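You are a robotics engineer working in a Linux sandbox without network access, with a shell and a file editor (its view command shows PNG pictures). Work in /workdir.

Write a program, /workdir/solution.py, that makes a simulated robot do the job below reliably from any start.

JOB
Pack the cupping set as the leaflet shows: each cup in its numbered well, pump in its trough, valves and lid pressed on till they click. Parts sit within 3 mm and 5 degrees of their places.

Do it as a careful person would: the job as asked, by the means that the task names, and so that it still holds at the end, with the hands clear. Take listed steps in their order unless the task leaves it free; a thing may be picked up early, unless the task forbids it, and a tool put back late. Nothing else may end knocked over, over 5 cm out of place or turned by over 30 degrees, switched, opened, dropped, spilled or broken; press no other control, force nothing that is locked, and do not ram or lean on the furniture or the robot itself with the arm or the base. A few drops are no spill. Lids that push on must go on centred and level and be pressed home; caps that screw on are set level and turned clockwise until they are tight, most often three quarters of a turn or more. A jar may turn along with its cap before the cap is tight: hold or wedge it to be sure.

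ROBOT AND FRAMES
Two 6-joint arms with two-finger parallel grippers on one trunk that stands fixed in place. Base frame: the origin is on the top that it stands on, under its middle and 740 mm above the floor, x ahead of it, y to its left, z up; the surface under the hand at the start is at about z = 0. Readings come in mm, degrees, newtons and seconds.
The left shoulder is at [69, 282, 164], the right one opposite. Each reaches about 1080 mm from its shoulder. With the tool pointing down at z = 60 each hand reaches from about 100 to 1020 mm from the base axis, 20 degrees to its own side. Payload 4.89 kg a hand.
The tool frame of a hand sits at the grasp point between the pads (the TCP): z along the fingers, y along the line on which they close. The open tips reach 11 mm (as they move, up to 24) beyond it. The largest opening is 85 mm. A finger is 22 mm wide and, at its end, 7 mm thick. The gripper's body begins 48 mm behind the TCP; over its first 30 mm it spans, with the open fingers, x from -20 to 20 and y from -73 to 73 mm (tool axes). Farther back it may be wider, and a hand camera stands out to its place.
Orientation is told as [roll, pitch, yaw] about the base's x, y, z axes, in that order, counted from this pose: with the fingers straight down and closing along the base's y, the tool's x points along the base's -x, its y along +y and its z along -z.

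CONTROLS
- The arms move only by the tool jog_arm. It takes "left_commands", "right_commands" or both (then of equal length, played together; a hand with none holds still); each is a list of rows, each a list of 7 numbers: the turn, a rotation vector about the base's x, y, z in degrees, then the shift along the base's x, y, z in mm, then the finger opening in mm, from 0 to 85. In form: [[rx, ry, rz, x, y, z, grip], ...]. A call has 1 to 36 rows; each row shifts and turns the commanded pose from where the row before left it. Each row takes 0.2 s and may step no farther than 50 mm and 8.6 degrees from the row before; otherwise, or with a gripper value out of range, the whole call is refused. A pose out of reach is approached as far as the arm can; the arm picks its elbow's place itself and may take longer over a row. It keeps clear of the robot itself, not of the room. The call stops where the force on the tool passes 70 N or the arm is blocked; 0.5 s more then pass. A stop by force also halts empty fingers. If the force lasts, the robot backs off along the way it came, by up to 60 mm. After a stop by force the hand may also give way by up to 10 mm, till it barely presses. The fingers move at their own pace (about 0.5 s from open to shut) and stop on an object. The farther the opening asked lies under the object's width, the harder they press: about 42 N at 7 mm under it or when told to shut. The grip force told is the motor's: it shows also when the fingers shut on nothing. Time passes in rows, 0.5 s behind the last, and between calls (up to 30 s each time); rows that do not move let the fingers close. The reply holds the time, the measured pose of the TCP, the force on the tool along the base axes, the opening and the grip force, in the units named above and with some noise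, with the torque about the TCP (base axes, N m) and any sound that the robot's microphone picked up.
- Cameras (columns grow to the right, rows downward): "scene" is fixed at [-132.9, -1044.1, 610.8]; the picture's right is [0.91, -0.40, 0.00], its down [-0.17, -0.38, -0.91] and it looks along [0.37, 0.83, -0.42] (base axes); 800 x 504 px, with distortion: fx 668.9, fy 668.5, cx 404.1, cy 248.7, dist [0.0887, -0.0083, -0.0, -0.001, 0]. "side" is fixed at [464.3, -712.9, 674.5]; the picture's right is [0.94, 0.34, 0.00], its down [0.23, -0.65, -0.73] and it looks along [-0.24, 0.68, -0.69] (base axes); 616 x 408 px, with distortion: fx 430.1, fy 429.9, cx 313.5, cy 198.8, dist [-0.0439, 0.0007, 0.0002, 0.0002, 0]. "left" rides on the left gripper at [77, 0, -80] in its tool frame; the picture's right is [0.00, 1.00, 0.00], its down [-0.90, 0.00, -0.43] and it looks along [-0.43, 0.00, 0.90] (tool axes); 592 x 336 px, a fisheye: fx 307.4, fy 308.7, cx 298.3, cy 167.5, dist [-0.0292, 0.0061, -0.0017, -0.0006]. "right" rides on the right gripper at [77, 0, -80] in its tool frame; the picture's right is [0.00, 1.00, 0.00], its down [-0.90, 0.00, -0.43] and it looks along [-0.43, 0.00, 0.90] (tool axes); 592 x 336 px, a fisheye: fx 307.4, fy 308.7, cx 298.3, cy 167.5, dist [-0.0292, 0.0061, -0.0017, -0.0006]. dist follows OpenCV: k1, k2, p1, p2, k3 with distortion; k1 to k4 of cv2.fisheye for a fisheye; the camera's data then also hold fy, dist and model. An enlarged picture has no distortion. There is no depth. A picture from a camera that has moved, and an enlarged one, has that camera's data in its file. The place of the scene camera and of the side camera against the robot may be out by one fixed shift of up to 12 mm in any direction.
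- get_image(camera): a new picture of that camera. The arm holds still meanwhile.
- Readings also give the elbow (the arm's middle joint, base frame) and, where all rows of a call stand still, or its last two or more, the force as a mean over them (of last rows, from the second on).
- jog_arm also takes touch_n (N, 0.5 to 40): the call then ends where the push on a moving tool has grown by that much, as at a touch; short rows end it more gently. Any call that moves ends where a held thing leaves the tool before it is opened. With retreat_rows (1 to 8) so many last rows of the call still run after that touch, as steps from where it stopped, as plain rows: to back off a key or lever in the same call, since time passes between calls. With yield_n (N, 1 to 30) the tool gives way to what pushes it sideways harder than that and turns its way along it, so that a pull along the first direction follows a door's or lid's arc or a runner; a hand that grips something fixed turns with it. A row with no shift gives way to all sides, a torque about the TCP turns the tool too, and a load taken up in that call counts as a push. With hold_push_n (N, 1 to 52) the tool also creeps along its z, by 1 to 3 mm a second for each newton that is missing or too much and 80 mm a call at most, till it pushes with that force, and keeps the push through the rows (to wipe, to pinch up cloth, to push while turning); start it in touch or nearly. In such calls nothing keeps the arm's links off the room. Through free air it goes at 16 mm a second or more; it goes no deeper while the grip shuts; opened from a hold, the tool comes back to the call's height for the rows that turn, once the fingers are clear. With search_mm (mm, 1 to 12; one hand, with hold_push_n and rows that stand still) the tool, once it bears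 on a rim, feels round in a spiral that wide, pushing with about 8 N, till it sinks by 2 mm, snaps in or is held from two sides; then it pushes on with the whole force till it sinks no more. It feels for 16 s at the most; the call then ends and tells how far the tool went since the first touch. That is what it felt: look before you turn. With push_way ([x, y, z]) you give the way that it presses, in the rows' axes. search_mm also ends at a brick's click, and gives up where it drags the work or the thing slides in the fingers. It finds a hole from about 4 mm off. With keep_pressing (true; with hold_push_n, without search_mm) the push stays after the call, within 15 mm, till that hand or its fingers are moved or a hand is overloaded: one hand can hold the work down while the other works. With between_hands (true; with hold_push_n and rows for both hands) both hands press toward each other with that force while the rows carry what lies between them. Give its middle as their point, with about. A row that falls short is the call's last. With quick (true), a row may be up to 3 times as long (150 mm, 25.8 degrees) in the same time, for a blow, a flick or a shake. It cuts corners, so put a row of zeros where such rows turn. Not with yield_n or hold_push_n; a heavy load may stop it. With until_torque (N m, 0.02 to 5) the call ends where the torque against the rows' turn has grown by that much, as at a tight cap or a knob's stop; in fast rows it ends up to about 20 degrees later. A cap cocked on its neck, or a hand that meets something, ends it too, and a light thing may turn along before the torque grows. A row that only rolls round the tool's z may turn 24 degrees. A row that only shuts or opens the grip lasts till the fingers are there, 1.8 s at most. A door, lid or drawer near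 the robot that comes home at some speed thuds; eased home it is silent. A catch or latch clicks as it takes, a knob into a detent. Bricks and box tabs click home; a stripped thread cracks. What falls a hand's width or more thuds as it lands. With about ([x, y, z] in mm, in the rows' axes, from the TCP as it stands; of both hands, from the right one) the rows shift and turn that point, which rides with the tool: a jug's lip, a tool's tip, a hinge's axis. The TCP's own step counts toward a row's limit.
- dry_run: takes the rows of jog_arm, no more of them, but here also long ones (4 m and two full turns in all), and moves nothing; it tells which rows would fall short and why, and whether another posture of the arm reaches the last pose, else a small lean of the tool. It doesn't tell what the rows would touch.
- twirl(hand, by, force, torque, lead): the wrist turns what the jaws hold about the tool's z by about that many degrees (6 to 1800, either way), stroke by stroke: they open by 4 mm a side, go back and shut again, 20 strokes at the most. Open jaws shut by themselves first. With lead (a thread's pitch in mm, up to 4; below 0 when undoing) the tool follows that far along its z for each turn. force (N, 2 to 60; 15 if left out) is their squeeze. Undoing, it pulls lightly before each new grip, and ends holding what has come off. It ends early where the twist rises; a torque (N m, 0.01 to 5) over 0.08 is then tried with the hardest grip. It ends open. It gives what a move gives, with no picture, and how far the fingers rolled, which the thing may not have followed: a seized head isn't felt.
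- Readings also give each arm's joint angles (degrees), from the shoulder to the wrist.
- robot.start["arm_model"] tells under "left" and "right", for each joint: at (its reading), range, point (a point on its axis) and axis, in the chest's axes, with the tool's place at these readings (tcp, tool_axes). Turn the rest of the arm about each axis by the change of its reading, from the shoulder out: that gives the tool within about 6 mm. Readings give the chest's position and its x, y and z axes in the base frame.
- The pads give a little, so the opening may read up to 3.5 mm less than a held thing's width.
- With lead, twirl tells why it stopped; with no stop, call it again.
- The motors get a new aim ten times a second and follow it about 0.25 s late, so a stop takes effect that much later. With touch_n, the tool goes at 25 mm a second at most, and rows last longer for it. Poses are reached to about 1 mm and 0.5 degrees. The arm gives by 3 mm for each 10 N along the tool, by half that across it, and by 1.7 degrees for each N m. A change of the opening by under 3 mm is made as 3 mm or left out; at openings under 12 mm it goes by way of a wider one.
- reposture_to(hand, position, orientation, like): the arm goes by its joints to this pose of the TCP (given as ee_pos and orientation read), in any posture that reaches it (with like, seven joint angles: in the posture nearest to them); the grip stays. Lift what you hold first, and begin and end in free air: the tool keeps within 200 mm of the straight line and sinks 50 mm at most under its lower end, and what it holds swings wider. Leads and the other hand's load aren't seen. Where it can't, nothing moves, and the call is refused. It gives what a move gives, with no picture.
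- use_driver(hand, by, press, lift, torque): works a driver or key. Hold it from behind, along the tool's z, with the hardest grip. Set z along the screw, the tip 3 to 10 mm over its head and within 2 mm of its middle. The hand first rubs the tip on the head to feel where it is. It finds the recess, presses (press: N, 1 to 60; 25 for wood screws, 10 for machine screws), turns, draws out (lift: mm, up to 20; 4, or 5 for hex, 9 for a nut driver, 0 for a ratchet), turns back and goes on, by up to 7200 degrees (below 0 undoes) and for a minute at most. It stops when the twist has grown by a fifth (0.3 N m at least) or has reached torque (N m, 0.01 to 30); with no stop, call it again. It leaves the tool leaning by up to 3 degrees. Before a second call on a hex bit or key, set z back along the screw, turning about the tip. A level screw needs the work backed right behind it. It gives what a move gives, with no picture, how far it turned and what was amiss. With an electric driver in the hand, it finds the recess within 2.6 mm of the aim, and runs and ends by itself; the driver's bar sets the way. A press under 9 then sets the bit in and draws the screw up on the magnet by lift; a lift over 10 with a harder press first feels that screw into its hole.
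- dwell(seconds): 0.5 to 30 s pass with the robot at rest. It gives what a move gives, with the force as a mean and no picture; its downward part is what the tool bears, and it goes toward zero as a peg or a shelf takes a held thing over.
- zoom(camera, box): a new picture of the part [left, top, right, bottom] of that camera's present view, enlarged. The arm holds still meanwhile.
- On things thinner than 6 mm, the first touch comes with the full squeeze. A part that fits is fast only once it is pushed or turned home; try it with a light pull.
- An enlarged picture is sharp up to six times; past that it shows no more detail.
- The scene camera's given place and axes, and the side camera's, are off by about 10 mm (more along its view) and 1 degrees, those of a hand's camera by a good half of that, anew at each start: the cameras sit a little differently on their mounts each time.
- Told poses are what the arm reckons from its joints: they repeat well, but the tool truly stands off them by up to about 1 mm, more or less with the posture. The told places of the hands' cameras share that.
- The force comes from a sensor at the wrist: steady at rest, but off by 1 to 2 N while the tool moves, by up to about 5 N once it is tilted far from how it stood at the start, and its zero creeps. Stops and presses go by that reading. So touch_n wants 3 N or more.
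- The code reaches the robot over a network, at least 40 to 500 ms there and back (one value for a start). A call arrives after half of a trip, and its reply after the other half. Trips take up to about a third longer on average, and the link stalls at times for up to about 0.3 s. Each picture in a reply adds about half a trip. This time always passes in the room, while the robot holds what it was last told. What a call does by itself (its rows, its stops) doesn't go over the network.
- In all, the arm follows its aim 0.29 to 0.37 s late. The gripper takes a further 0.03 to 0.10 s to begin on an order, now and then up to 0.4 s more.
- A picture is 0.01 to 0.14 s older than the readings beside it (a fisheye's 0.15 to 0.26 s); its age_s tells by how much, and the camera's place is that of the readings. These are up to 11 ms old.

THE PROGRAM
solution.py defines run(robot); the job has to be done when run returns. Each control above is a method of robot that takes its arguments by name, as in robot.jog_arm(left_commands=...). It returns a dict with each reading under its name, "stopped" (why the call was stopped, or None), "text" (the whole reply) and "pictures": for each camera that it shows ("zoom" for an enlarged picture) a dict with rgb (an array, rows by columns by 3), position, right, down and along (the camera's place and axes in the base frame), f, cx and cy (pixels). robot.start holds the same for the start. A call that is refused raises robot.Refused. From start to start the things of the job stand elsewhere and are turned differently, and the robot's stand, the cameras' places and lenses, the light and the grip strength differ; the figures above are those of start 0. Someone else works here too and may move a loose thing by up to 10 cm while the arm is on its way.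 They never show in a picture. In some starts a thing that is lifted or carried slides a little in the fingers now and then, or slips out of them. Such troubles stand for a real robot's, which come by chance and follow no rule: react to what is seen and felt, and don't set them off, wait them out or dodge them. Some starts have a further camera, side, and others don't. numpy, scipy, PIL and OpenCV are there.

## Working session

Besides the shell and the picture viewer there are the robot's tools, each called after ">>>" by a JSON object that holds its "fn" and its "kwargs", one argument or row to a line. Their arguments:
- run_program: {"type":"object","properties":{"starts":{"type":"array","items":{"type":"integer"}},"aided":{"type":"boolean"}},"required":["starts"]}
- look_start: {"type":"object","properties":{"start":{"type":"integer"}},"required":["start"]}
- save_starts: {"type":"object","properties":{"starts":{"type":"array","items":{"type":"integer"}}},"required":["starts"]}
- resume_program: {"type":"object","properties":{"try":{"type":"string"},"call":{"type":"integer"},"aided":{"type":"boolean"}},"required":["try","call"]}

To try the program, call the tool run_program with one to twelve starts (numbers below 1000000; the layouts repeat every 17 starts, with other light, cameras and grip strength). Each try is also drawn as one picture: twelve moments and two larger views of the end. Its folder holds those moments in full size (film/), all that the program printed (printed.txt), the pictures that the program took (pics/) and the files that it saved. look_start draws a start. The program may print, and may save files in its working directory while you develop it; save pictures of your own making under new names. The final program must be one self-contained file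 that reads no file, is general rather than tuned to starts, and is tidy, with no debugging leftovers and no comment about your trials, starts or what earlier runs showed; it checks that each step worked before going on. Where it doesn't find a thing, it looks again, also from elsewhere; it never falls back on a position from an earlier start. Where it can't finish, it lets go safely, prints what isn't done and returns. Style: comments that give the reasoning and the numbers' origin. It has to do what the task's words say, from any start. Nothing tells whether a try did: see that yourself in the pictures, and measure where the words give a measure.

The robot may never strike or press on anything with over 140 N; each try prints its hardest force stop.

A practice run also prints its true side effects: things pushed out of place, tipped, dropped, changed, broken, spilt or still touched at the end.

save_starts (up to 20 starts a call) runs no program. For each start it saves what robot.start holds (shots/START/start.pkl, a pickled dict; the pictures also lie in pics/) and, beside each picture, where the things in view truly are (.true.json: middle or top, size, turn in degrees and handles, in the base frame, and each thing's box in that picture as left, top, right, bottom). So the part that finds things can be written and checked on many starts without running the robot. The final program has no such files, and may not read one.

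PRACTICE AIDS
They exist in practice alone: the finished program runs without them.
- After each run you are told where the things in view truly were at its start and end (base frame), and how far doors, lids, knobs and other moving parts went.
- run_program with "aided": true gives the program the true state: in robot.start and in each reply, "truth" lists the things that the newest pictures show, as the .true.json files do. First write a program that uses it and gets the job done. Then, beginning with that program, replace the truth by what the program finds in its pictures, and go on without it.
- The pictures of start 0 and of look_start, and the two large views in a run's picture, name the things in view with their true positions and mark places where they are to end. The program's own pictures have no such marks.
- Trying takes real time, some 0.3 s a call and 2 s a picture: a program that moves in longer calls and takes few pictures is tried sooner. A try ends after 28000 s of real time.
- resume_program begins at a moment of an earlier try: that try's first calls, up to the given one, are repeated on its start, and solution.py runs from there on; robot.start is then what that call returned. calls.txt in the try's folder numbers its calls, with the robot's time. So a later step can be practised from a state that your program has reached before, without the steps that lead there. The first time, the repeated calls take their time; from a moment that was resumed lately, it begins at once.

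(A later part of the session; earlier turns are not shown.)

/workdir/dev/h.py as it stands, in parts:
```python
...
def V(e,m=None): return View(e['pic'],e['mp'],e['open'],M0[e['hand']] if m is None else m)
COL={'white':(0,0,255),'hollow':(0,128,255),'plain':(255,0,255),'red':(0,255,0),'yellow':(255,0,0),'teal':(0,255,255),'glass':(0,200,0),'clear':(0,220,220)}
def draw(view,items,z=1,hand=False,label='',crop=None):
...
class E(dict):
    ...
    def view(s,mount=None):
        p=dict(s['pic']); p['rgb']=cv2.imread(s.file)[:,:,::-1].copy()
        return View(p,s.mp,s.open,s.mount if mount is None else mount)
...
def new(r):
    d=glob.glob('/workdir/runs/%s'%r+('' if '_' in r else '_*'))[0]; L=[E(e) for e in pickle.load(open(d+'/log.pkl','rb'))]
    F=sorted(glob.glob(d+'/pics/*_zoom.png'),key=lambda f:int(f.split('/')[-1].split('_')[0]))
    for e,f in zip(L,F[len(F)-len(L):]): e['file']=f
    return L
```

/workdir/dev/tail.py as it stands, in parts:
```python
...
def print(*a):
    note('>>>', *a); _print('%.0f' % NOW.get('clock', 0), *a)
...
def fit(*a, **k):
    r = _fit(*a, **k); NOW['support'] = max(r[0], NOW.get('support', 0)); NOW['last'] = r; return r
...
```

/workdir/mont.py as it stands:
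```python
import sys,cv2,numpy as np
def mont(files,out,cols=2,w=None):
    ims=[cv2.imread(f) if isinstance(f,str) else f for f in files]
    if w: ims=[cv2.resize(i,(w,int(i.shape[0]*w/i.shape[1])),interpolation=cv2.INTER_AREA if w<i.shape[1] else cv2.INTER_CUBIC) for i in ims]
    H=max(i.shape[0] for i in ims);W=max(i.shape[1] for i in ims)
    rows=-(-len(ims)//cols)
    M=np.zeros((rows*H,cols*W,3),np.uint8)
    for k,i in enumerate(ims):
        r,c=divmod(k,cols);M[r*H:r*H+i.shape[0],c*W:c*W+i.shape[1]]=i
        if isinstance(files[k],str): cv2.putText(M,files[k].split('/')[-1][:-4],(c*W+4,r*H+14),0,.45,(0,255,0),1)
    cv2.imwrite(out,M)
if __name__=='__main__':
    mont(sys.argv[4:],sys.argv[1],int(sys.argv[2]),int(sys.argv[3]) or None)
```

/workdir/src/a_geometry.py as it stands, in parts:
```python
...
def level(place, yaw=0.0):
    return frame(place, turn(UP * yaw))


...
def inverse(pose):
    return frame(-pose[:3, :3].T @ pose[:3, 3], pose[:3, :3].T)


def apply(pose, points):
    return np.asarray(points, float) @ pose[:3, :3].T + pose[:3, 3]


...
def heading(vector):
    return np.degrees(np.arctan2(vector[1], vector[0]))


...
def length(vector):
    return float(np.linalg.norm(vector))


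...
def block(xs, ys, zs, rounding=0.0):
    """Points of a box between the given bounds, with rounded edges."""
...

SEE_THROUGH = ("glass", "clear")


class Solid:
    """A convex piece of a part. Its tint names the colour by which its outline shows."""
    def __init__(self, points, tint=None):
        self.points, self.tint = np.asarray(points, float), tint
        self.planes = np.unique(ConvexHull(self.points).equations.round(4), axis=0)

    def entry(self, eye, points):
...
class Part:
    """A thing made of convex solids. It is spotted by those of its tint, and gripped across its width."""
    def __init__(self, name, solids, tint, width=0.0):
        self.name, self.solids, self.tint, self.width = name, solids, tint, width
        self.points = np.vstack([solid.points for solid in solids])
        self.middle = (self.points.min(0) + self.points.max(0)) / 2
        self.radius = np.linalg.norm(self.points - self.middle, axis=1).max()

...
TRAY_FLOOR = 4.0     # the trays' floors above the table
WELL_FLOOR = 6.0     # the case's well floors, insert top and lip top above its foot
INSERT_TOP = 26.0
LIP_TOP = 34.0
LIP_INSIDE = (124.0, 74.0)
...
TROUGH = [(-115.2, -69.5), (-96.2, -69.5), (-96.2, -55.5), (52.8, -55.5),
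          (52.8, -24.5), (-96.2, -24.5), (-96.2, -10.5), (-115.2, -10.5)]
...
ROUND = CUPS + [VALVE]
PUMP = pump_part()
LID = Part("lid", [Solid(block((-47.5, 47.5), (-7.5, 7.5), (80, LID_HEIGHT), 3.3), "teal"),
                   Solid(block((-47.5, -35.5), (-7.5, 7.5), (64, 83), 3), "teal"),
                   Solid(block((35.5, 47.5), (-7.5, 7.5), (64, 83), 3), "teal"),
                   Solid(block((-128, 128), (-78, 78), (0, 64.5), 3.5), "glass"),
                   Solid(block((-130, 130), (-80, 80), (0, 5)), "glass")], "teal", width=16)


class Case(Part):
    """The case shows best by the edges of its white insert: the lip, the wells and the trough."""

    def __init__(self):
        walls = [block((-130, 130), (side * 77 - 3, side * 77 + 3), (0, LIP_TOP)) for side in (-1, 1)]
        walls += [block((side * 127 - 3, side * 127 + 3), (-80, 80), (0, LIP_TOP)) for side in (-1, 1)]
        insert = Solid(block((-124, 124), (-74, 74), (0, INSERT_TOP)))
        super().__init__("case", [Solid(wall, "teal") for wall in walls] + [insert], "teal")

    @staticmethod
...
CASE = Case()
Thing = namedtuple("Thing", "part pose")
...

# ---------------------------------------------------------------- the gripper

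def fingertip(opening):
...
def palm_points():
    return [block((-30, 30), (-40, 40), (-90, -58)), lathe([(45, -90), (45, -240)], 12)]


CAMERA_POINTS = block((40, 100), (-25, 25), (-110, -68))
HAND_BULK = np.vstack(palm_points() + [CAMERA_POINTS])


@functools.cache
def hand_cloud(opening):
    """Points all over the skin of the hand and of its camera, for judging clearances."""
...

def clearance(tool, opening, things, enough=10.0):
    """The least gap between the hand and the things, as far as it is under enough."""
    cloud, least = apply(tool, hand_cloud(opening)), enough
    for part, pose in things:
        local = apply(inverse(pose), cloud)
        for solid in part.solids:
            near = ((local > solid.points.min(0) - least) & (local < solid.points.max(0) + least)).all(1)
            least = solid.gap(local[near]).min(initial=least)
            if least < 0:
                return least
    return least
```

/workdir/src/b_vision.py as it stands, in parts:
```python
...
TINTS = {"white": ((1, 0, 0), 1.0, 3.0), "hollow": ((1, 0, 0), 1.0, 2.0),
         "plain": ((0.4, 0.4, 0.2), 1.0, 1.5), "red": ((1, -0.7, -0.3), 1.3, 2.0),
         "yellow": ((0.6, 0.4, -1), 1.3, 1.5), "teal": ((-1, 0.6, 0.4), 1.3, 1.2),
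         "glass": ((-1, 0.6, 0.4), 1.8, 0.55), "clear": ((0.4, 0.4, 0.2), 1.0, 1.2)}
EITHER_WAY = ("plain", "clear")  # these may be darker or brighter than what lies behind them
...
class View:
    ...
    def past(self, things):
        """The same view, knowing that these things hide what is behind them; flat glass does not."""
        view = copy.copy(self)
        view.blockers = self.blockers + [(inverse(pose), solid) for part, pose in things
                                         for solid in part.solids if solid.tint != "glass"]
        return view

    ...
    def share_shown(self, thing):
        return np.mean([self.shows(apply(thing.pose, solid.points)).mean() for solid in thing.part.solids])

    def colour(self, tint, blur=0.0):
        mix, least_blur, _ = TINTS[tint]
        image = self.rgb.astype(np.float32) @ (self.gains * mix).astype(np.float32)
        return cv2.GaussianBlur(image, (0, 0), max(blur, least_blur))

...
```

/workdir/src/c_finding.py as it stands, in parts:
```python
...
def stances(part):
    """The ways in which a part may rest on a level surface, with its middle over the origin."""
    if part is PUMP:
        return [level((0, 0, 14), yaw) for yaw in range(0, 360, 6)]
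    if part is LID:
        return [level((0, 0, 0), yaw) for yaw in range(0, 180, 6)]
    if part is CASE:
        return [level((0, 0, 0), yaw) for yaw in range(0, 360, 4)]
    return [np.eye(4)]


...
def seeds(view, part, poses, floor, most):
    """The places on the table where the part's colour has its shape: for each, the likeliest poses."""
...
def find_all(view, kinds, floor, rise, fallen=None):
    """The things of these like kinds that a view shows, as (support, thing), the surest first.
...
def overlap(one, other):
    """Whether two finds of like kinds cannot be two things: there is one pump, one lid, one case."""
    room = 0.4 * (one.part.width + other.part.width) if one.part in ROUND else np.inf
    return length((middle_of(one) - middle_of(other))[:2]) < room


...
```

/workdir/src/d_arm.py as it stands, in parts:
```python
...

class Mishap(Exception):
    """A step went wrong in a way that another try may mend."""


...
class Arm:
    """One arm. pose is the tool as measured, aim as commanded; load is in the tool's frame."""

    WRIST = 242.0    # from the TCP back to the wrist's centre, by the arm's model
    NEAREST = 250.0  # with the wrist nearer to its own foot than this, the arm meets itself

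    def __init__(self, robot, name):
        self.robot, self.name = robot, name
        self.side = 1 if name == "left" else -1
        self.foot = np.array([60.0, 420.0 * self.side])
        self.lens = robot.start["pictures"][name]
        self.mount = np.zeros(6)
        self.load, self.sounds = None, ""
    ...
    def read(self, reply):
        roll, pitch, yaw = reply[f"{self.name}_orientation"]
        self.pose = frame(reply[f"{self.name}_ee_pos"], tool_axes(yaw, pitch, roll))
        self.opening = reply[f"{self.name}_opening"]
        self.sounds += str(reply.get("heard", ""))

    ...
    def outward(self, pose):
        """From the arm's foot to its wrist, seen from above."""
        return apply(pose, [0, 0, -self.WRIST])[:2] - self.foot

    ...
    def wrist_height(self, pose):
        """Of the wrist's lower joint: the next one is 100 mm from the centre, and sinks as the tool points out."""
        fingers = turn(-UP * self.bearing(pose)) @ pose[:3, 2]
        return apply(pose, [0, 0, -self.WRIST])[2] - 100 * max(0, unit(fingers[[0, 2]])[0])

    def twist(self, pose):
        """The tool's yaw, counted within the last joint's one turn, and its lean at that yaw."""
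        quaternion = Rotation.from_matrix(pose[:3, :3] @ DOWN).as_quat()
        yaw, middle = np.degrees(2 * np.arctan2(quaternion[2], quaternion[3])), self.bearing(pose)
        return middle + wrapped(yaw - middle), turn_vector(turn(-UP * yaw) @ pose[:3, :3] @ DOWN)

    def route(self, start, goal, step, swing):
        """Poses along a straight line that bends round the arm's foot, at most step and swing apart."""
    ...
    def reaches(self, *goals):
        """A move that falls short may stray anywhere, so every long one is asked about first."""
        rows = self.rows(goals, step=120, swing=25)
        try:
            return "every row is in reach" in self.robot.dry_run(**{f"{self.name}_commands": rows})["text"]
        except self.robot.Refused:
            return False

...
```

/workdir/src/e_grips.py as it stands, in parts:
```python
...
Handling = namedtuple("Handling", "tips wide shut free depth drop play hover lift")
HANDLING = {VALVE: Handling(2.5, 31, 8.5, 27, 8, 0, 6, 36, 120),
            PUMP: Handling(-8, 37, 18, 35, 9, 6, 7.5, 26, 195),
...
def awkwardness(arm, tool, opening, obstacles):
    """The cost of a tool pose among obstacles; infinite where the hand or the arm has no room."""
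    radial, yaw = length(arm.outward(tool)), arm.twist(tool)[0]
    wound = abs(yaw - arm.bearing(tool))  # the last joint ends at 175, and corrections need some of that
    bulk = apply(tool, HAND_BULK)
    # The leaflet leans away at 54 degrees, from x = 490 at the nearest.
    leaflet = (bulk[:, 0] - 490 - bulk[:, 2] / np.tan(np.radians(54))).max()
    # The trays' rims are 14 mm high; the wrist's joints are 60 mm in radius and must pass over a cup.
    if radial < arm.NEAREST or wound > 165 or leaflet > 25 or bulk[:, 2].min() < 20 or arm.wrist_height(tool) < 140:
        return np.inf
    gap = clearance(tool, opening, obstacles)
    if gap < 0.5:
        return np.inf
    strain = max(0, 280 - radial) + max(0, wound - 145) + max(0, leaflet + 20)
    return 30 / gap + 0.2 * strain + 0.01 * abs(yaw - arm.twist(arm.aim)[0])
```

View /workdir/view/a.png

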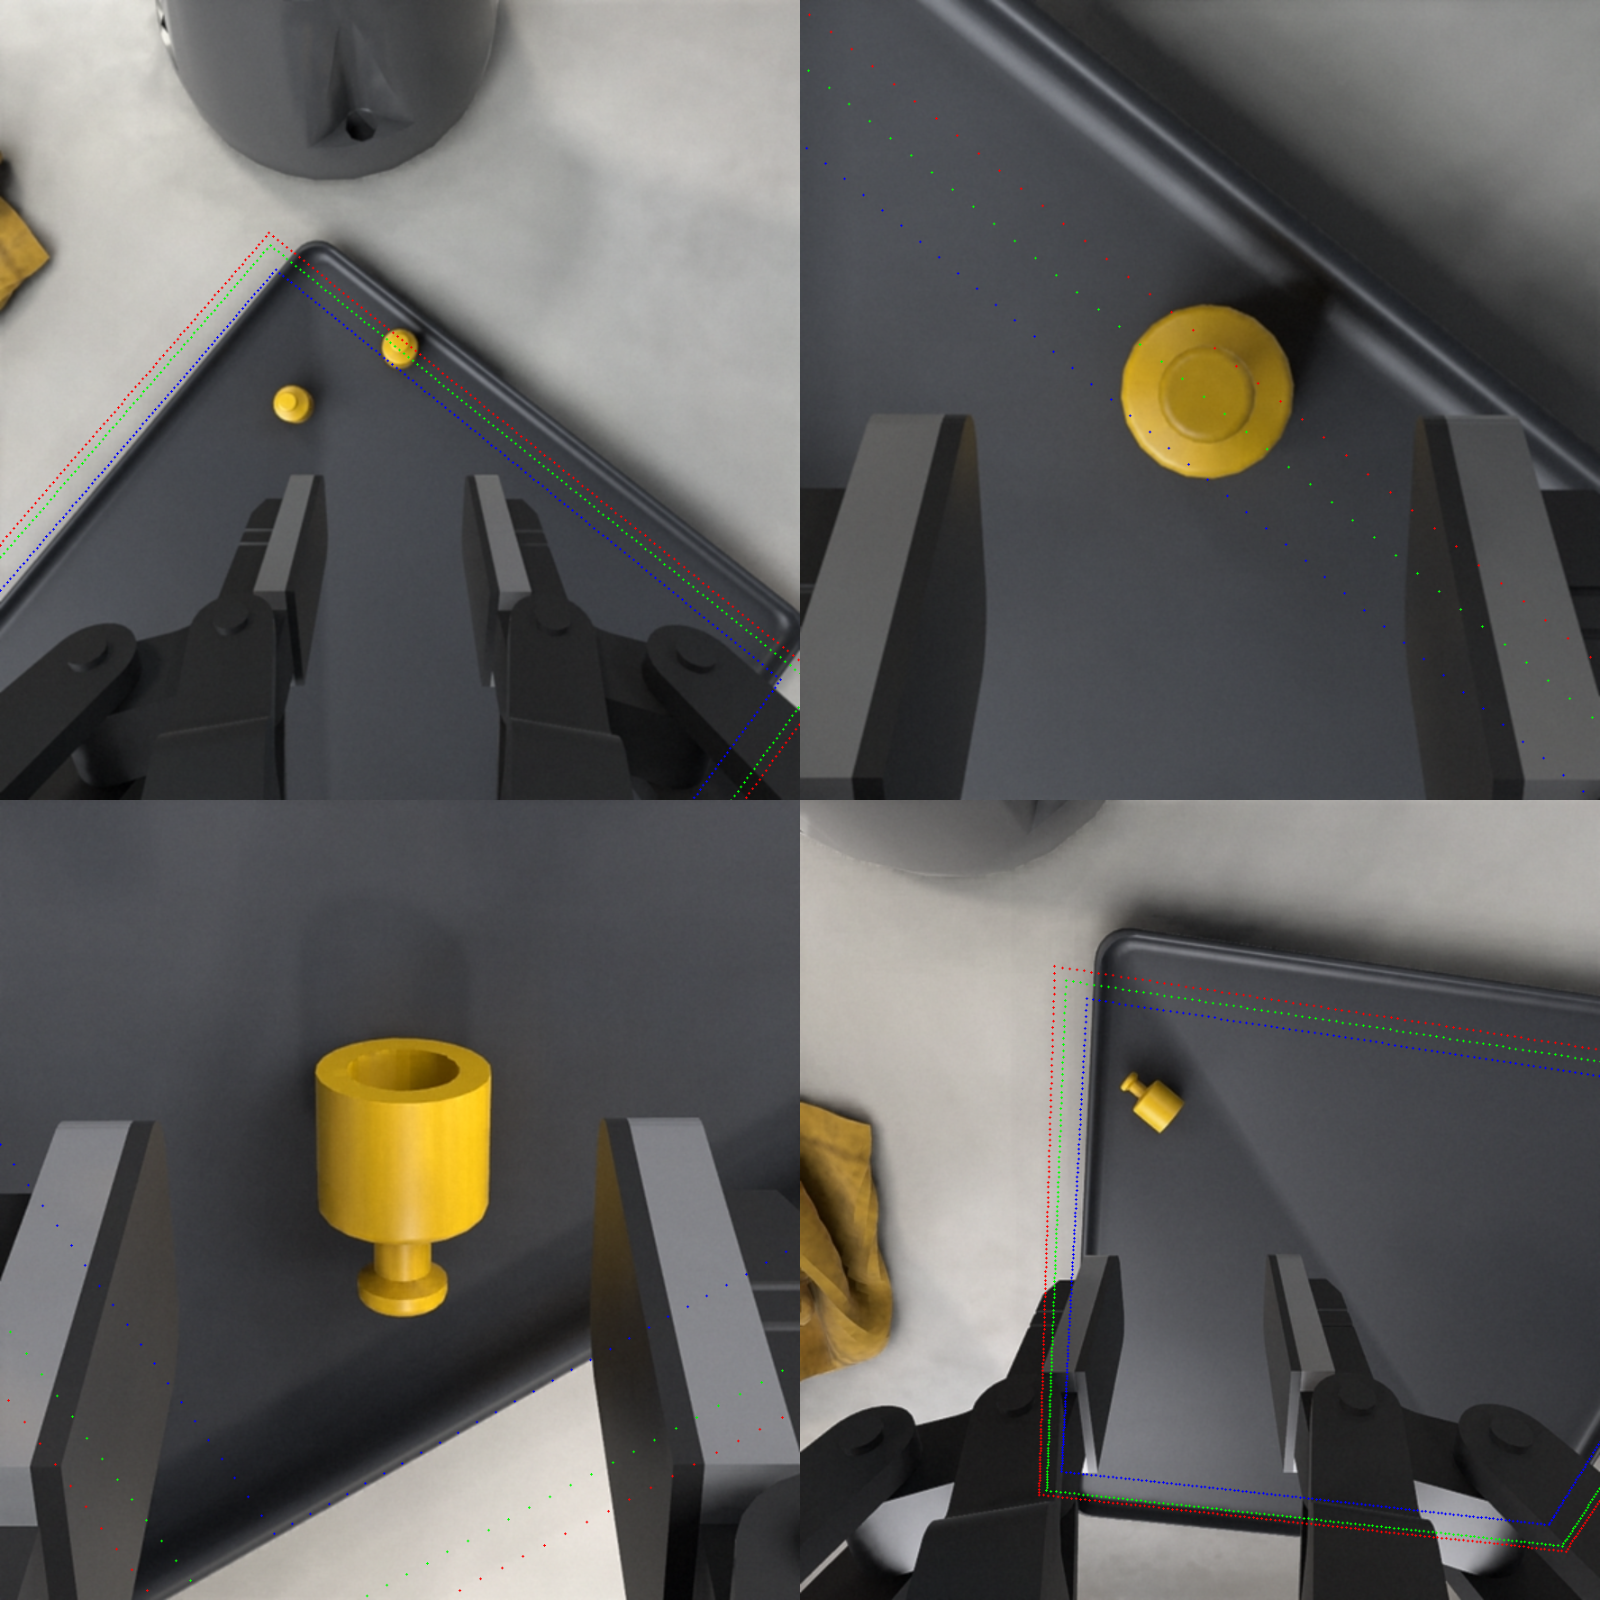

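```bash
cd /workdir; cp -r src dev/src_v2; python - <<'EOF'
import re
def sub(f,a,b,n=1):
    s=open(f).read(); assert s.count(a)>=1,(f,a); assert n!=1 or s.count(a)==1,(f,a,s.count(a)); open(f,'w').write(s.replace(a,b))
A,B,C,D,E,F=['src/'+x for x in ('a_geometry.py','b_vision.py','c_finding.py','d_arm.py','e_grips.py','f_job.py')]
# ---- geometry
sub(A,'''SEE_THROUGH = ("glass", "clear")
''','''def walls(x, y, thickness, height):
    """Four boxes that stand just inside a rectangle with these half sides."""
    return [block(sorted((side * x, side * (x - thickness))), (-y, y), (0, height)) for side in (-1, 1)] + [
        block((-x, x), sorted((side * y, side * (y - thickness))), (0, height)) for side in (-1, 1)]


SEE_THROUGH = ("glass", "clear")
''')
sub(A,'''WELL_FLOOR = 6.0     # the case's well floors, insert top and lip top above its foot
''','''WELL_FLOOR = 6.0     # these four are heights above the case's foot
TROUGH_FLOOR = 17.0
''')
sub(A,'''                   Solid(block((-130, 130), (-80, 80), (0, 5)), "glass")], "teal", width=16)
''','''                   Solid(block((-130, 130), (-80, 80), (0, 5)), "glass")], "teal", width=16)
TRAY = Part("tray", [Solid(points, "black") for points in
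                     walls(135, 150, 8, 12) + [block((-135, 135), (-150, 150), (0, TRAY_FLOOR))]],
            "black", width=270)
''')
sub(A,'''        walls = [block((-130, 130), (side * 77 - 3, side * 77 + 3), (0, LIP_TOP)) for side in (-1, 1)]
        walls += [block((side * 127 - 3, side * 127 + 3), (-80, 80), (0, LIP_TOP)) for side in (-1, 1)]
        insert = Solid(block((-124, 124), (-74, 74), (0, INSERT_TOP)))
        super().__init__("case", [Solid(wall, "teal") for wall in walls] + [insert], "teal")
''','''        (x, y), (end, near), far = LIP_INSIDE, TROUGH[3], TROUGH[4][1]
        insert = [block((-x, x), (-y, y), (0, TROUGH_FLOOR)), block((end, x), (-y, y), (0, INSERT_TOP)),
                  block((-x, x), (-y, near), (0, INSERT_TOP)), block((-x, x), (far, y), (0, INSERT_TOP))]
        lip = [Solid(points, "teal") for points in walls(130, 80, 6, LIP_TOP)]
        super().__init__("case", lip + [Solid(points) for points in insert], "teal")
''')
sub(A,'''# ---------------------------------------------------------------- the gripper
''','''def gap(points, things, enough=10.0):
    """The least gap between the points and the things, as far as it is under enough."""
    least = enough
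    for part, pose in things:
        local = apply(inverse(pose), points)
        for solid in part.solids:
            near = ((local > solid.low - least) & (local < solid.high + least)).all(1)
            least = solid.gap(local[near]).min(initial=least)
            if least < 0:
                return least
    return least


# ---------------------------------------------------------------- the gripper
''')
sub(A,'''        self.points, self.tint = np.asarray(points, float), tint
''','''        self.points, self.tint = np.asarray(points, float), tint
        self.low, self.high = self.points.min(0), self.points.max(0)
''')
s=open(A).read(); i=s.index('def clearance(tool')
s=s[:i]+'''def clearance(tool, opening, things):
    return gap(apply(tool, hand_cloud(opening)), things)


def intrusion(tool):
    """How far hand and wrist reach past where the leaflet may be: from x = 490 on, it leans away at
    54 degrees, up to a height of 290."""
    x, _, z = apply(tool, np.vstack([HAND_BULK, WRIST_BULK])).T
    return (x - 490 - z / np.tan(np.radians(54)))[z < 290].max(initial=-np.inf)
'''
open(A,'w').write(s)
sub(A,'''HAND_BULK = np.vstack(palm_points() + [CAMERA_POINTS])
''','''HAND_BULK = np.vstack(palm_points() + [CAMERA_POINTS])
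WRIST = 242.0  # from the TCP back to the wrist's centre, by the arm's model
WRIST_BULK = block((-100, 100), (-100, 100), (-WRIST - 100, -WRIST + 100), 100)
''')
# ---- vision
sub(B,'''         "glass": ((-1, 0.6, 0.4), 1.8, 0.55), "clear": ((0.4, 0.4, 0.2), 1.0, 1.2)}''','''         "glass": ((-1, 0.6, 0.4), 1.8, 0.55), "clear": ((0.4, 0.4, 0.2), 1.0, 1.2),
         "black": ((-0.4, -0.4, -0.2), 1.5, 3.0)}''')
sub(B,'''        image = self.rgb.astype(np.float32) @ (self.gains * mix).astype(np.float32)
''','''        """How much each pixel has more of the tint than a middle grey."""
        image = self.rgb.astype(np.float32) @ (self.gains * mix).astype(np.float32) - 128 * sum(mix)
''')
sub(B,'''        mix, least_blur, _ = TINTS[tint]
        """How much each pixel has more of the tint than a middle grey."""
''','''        """How much more of the tint each pixel has than a middle grey."""
        mix, least_blur, _ = TINTS[tint]
''')
# ---- arm
sub(D,'''    WRIST = 242.0    # from the TCP back to the wrist's centre, by the arm's model
''','')
sub(D,'self.WRIST','WRIST',2)
sub(D,'''        rows = self.rows(goals, step=120, swing=25)
        try:''','''        legs = zip((self.aim, *goals), goals)
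        deepest = max(intrusion(pose) for start, goal in legs for pose in self.route(start, goal, 60, 15))
        if deepest > max(LEAFLET_LEEWAY, intrusion(self.aim)):
            return False
        rows = self.rows(goals, step=120, swing=25)
        try:''')
sub(D,'''class Mishap(Exception):''','''LEAFLET_LEEWAY = 25.0  # intrusion() errs on the safe side by at least this much


class Mishap(Exception):''')
# ---- grips
sub(E,'''    bulk = apply(tool, HAND_BULK)
    # The leaflet leans away at 54 degrees, from x = 490 at the nearest.
    leaflet = (bulk[:, 0] - 490 - bulk[:, 2] / np.tan(np.radians(54))).max()
    # The trays' rims are 14 mm high; the wrist's joints are 60 mm in radius and must pass over a cup.
    if radial < arm.NEAREST or wound > 165 or leaflet > 25 or bulk[:, 2].min() < 20 or arm.wrist_height(tool) < 140:
        return np.inf
    gap = clearance(tool, opening, obstacles)
    if gap < 0.5:
        return np.inf
    strain = max(0, 280 - radial) + max(0, wound - 145) + max(0, leaflet + 20)
    return 30 / gap + 0.2 * strain + 0.01 * abs(yaw - arm.twist(arm.aim)[0])''','''    leaflet = intrusion(tool)
    if radial < arm.NEAREST or wound > 165 or leaflet > LEAFLET_LEEWAY:
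        return np.inf
    # The lid's rails are 14 mm high; the wrist's joints are 60 mm in radius and must pass over a cup.
    if apply(tool, HAND_BULK)[:, 2].min() < 20 or arm.wrist_height(tool) < 140:
        return np.inf
    room = clearance(tool, opening, obstacles)
    if room < 0.5:
        return np.inf
    strain = max(0, 280 - radial) + max(0, wound - 145) + max(0, leaflet + 20)
    return 30 / room + 0.2 * strain + 0.01 * abs(yaw - arm.twist(arm.aim)[0])''')
sub(E,'Handling(2.5, 31, 8.5, 27, 8, 0, 6, 36, 120)','Handling(2.5, 31, 8.5, 27, 8, 0, 5, 36, 120)')
# ---- finding
sub(C,'''    if part is LID:
        return [level((0, 0, 0), yaw) for yaw in range(0, 180, 6)]
    if part is CASE:
        return [level((0, 0, 0), yaw) for yaw in range(0, 360, 4)]
''','''    if part is LID:
        return [level((0, 0, 0), yaw) for yaw in range(0, 180, 6)]
    if part in (CASE, TRAY):
        return [level((0, 0, 0), yaw) for yaw in range(0, 360 if part is CASE else 180, 4)]
''')
sub(C,'''    room = 0.4 * (one.part.width + other.part.width) if one.part in ROUND else np.inf''','''    room = np.inf if one.part in (PUMP, LID, CASE) else 0.4 * (one.part.width + other.part.width)''')
EOF
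cat > dev/t20.py <<'EOF'
exec(open('/workdir/dev/h.py').read())
import os
for d in sorted(glob.glob('/workdir/runs/02[79]_*')):
    r=os.path.basename(d); L=new(r); n=0
    for i,e in enumerate(L):
        if e.tag.startswith('sweep') and e.mp[2]>300 and e.mount.any() and n<5:
            n+=1; v=e.view(); t0=time.time(); F=find_all(v.past([Thing(CASE,e.case)]),[TRAY],0,0.5); out=[]
            for s,t in F:
                T=[q for q in e.truth if 'tray' in q['name']]; q=min(T,key=lambda q:length(np.array(q['centre'][:2])-t.pose[:2,3])) if T else dict(centre=[0,0],yaw=0)
                out.append('s%.2f sh%.2f %s %.1f'%(s,v.share_shown(t),(t.pose[:2,3]-q['centre'][:2]).round(1),(heading(t.pose[:2,0])-q['yaw']+90)%180-90))
            print(r,i,e.hand,e.mp.round(),'%.1fs'%(time.time()-t0),out)
EOF
python dev/t20.py
```

```text
027_start30 13 right [ 370. -350.  330.] 1.0s ['s0.90 sh1.00 [ 0.2 -0.5] 0.2']
027_start30 26 right [ 370. -350.  330.] 0.9s ['s0.90 sh1.00 [ 0.1 -0.4] 0.2']
027_start30 67 left [370. 350. 330.] 1.1s ['s0.66 sh0.75 [ 0.1 -0.7] 0.7']
027_start30 73 left [370. 350. 330.] 0.7s ['s0.71 sh0.75 [-0.2 -0.3] 0.7']
027_start30 74 left [320. 181. 330.] 0.6s ['s0.87 sh1.00 [ -47.8 -635. ] -7.5']
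027_start31 13 right [ 370. -350.  330.] 1.0s ['s0.85 sh0.75 [-2.6 -0.9] -0.3']
027_start31 25 right [ 370. -350.  330.] 1.2s ['s0.84 sh0.75 [-2.7 -0.6] -0.3']
027_start32 13 right [ 370. -350.  330.] 0.9s ['s0.85 sh0.75 [1.8 0.7] -0.0']
027_start32 19 right [ 370. -350.  330.] 0.8s ['s0.84 sh0.75 [1.7 0.3] -0.0']
027_start32 31 right [ 370. -350.  330.] 0.9s ['s0.81 sh0.75 [1.7 0.5] -0.0']
027_start32 67 left [370. 350. 329.] 0.6s ['s0.60 sh1.00 [2.  1.1] -1.4']
027_start33 13 right [ 369. -350.  330.] 0.8s ['s0.87 sh1.00 [-1.5 -0.8] -0.2']
027_start33 26 right [ 370. -350.  330.] 0.7s ['s0.80 sh1.00 [-1.  -0.6] -0.2']
027_start33 67 left [369. 350. 330.] 0.6s ['s0.50 sh1.00 [-208.8  -24.6] 0.5']
027_start34 13 right [ 370. -350.  330.] 0.9s ['s0.89 sh1.00 [-1.1  0.3] 0.3']
027_start34 64 left [370. 350. 329.] 0.7s ['s0.62 sh0.75 [3.1 0.7] 0.4']
027_start35 13 right [ 370. -350.  330.] 0.9s ['s0.90 sh1.00 [-0.   1.1] -0.8']
027_start35 14 right [ 319. -180.  330.] 0.7s ['s0.76 sh0.65 [-1.6  0.1] -0.6']
027_start35 15 right [ 319. -570.  330.] 1.3s ['s0.81 sh0.75 [ 307.4 -222.9] 76.3']
027_start35 26 right [ 370. -350.  330.] 0.9s ['s0.90 sh1.00 [-0.1  0.8] -0.8']
027_start35 67 left [370. 350. 329.] 0.4s []
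027_start36 13 right [ 370. -350.  330.] 0.8s ['s0.68 sh1.00 [-1.  -0.1] -0.1']
027_start36 66 left [370. 350. 329.] 0.5s []
027_start46 13 right [ 370. -350.  330.] 1.1s ['s0.92 sh0.75 [-0.4  0.8] -0.0']
027_start46 14 right [ 319. -181.  330.] 0.9s ['s0.85 sh0.75 [ 59.4 622.5] 0.5']
027_start46 15 right [ 320. -571.  330.] 0.9s ['s0.85 sh1.00 [-0.5  1.2] 0.0']
027_start46 16 right [ 319. -229.  330.] 1.2s ['s0.87 sh1.00 [-1.3  0.1] 0.2']
027_start46 67 left [370. 350. 329.] 0.8s ['s0.58 sh1.00 [2.8 1.4] -1.6']
029_start12 13 right [ 369. -350.  330.] 0.9s ['s0.93 sh0.75 [-0.4  0.3] 0.1']
029_start12 14 right [ 320. -180.  330.] 0.7s ['s0.82 sh0.93 [ 59.4 621.4] 0.8']
029_start12 15 right [ 320. -570.  330.] 1.0s ['s0.86 sh1.00 [-0.1  0.7] 0.2']
029_start12 16 right [ 320. -229.  330.] 1.1s ['s0.87 sh1.00 [-0.9 -0.3] 0.1']
029_start12 27 right [ 369. -350.  330.] 0.8s ['s0.92 sh0.75 [-0.4  0.2] 0.1']
029_start18 13 right [ 370. -350.  330.] 0.9s ['s0.91 sh1.00 [-1.2  0.5] -0.3']
029_start18 24 right [ 370. -350.  330.] 1.1s ['s0.91 sh1.00 [-1.2  0.8] -0.3']
029_start18 47 right [ 370. -350.  330.] 0.9s ['s0.92 sh1.00 [-1.1  0.8] -0.4']
029_start18 78 right [ 369. -350.  330.] 0.7s ['s0.91 sh1.00 [-1.1  0.6] -0.3']
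029_start18 82 left [ 320. -229.  330.] 0.8s ['s0.93 sh0.75 [-1.6  0.3] -0.4']
029_start31 13 right [ 370. -350.  330.] 1.0s ['s0.86 sh0.75 [-2.8 -0.9] -0.5']
029_start31 19 right [ 370. -350.  330.] 0.9s ['s0.86 sh0.75 [-3.1 -1. ] -0.5']
029_start31 22 right [ 370. -350.  330.] 1.0s ['s0.83 sh0.75 [-2.8 -1. ] -0.5']
029_start31 29 right [ 370. -350.  330.] 1.0s ['s0.84 sh0.75 [-2.8 -0.9] -0.5']
029_start31 33 left [ 320. -229.  330.] 1.0s ['s0.81 sh1.00 [-3.3  0. ] -0.2']
029_start5 13 right [ 370. -350.  330.] 0.8s ['s0.90 sh1.00 [-0.7 -0. ] 0.4']
029_start5 15 right [ 370. -349.  330.] 0.8s ['s0.91 sh1.00 [-0.9  0.3] 0.3']
029_start5 16 right [ 320. -181.  330.] 0.4s ['s0.89 sh0.50 [ 43.4 619.6] 4.0']
029_start5 17 right [ 320. -571.  330.] 1.0s ['s0.78 sh1.00 [ 316.7 -257.4] 82.5']
029_start5 33 right [ 370. -350.  330.] 0.8s ['s0.88 sh1.00 [-0.9  0.1] 0.3']
029_start7 13 right [ 370. -350.  330.] 0.9s ['s0.90 sh1.00 [-0.5  0.3] -0.2']
029_start7 19 right [ 370. -350.  330.] 0.8s ['s0.90 sh1.00 [-0.6  0.1] -0.3']
029_start7 25 right [ 370. -350.  330.] 0.7s ['s0.90 sh1.00 [-0.3  0. ] -0.3']
029_start7 26 right [ 320. -180.  330.] 0.4s []
029_start7 28 right [ 370. -350.  330.] 0.7s ['s0.90 sh1.00 [-0.5  0.2] -0.3']
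029_start9 13 right [ 370. -350.  330.] 0.7s ['s0.90 sh1.00 [0.1 0.6] 0.5']
029_start9 24 right [ 370. -350.  330.] 0.9s ['s0.90 sh1.00 [0.2 0.6] 0.5']
029_start9 40 right [ 370. -350.  330.] 0.9s ['s0.90 sh1.00 [0.4 0.8] 0.5']
029_start9 77 right [ 369. -349.  330.] 0.8s ['s0.91 sh1.00 [-0.   0.6] 0.4']
029_start9 87 left [370. 350. 330.] 0.7s ['s0.60 sh0.75 [0.2 0.8] -0.5']
```

```bash
cd /workdir; cat > dev/t20.py <<'EOF'
exec(open('/workdir/dev/h.py').read())
ims=[]
for r,i in (('027_start33',67),('027_start35',67),('027_start36',66),('027_start46',67),('027_start32',67),('029_start9',87)):
    e=new(r)[i]; v=e.view(); q=[q for q in e.truth if 'pump tray' in q['name']][0]; T=level((*q['centre'][:2],0),q['yaw'])
    vp=v.past([Thing(CASE,e.case)])
    print(r,fit([vp],TRAY,T,[3,3,.3,.1,.1,1])[0],[(round(s,2),t.pose[:2,3].round()) for s,t in find_all(vp,[TRAY],0,.5)],[p[0][:2,3] for p in seeds(vp,TRAY,stances(TRAY),0,4)],q['centre'])
    ims.append(cv2.resize(draw(vp,[(TRAY,T)],label=r),(592,592)))
cv2.imwrite('/workdir/view/a.png',np.vstack([np.hstack(ims[:3]),np.hstack(ims[3:])]))
EOF
python dev/t20.py
```

```text
027_start33 0.4397590361445783 [(np.float64(0.5), array([ 95., 290.]))] [array([303., 312.]), array([306., 282.]), array([ 93., 300.]), array([117., 315.])] [304.0, 315.0, 7.0]Traceback (most recent call last):
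  File "/workdir/dev/t20.py", line 7, in <module>
    ims.append(cv2.resize(draw(vp,[(TRAY,T)],label=r),(592,592)))
                          ~~~~^^^^^^^^^^^^^^^^^^^^^^^
  File "<string>", line 17, in draw
KeyError: 'black'
```

View /workdir/view/a.png

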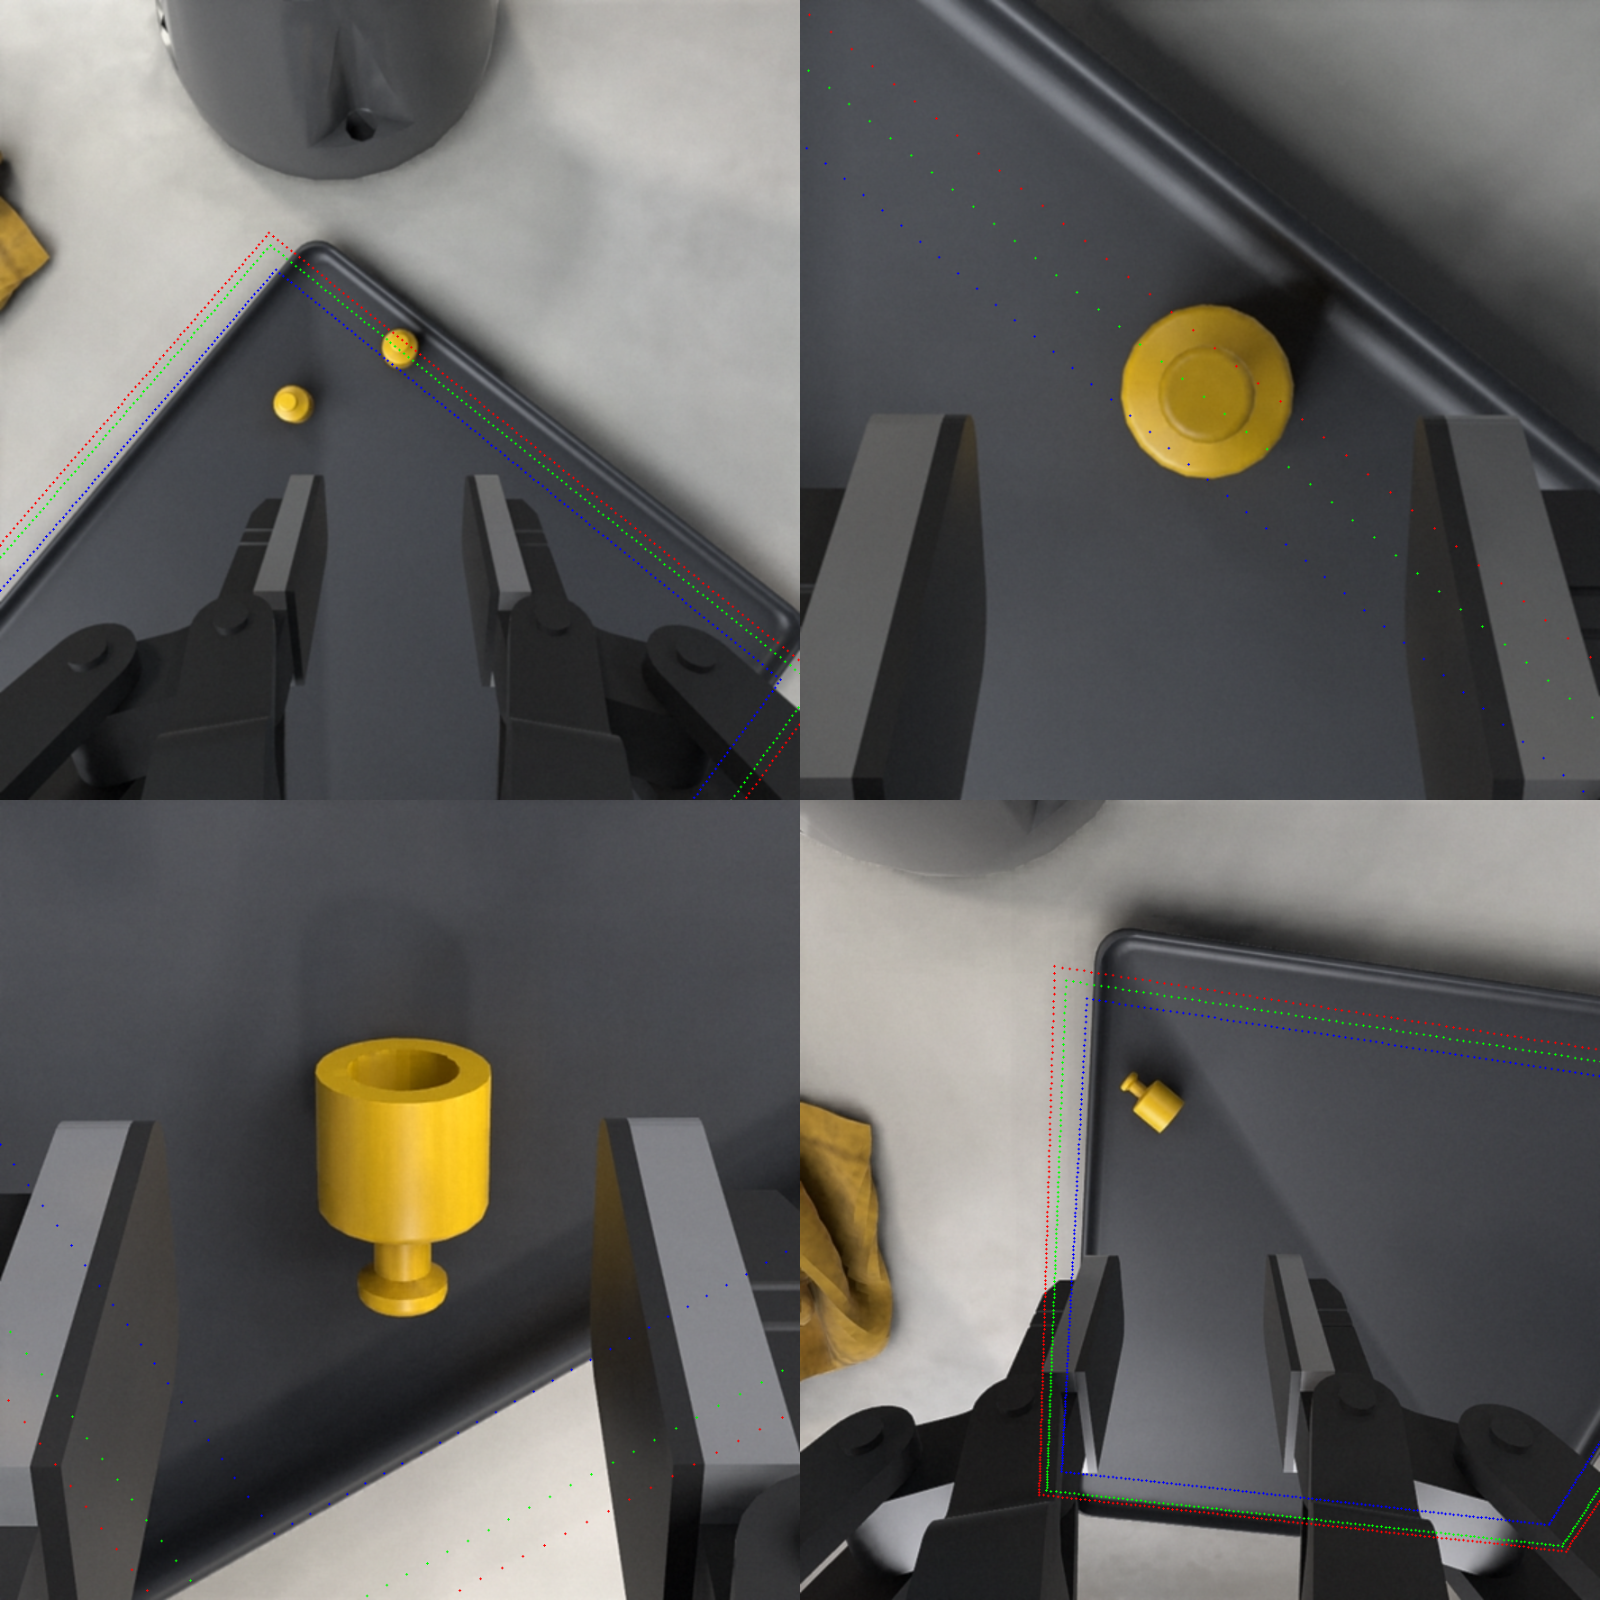

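```bash
cd /workdir; sed -i "s/COL={'white'/COL={'black':(0,0,255),'white'/" dev/h.py; python dev/t20.py
```

```text
027_start33 0.4397590361445783 [(np.float64(0.5), array([ 95., 290.]))] [array([303., 312.]), array([306., 282.]), array([ 93., 300.]), array([117., 315.])] [304.0, 315.0, 7.0]
027_start35 0.4041095890410959 [] [array([312., 414.]), array([342., 384.]), array([381., 342.]), array([291., 411.])] [366.0, 399.0, 7.0]
027_start36 0.5891472868217055 [] [array([351., 441.]), array([321., 408.]), array([ 318., -153.]), array([ 300., -168.])] [355.0, 445.0, 7.0]
027_start46 0.4801980198019802 [(np.float64(0.58), array([374., 239.]))] [array([372., 237.]), array([357., 252.]), array([339., 237.]), array([390., 252.])] [371.0, 238.0, 7.0]
027_start32 0.46113989637305697 [(np.float64(0.6), array([354., 234.]))] [array([348., 231.]), array([423., 234.]), array([408., 246.]), array([291., 228.])] [352.0, 233.0, 7.0]
029_start9 0.50625 [(np.float64(0.6), array([364., 336.]))] [array([363., 336.]), array([345., 348.]), array([171., 345.]), array([309., 336.])] [364.0, 335.0, 7.0]
```

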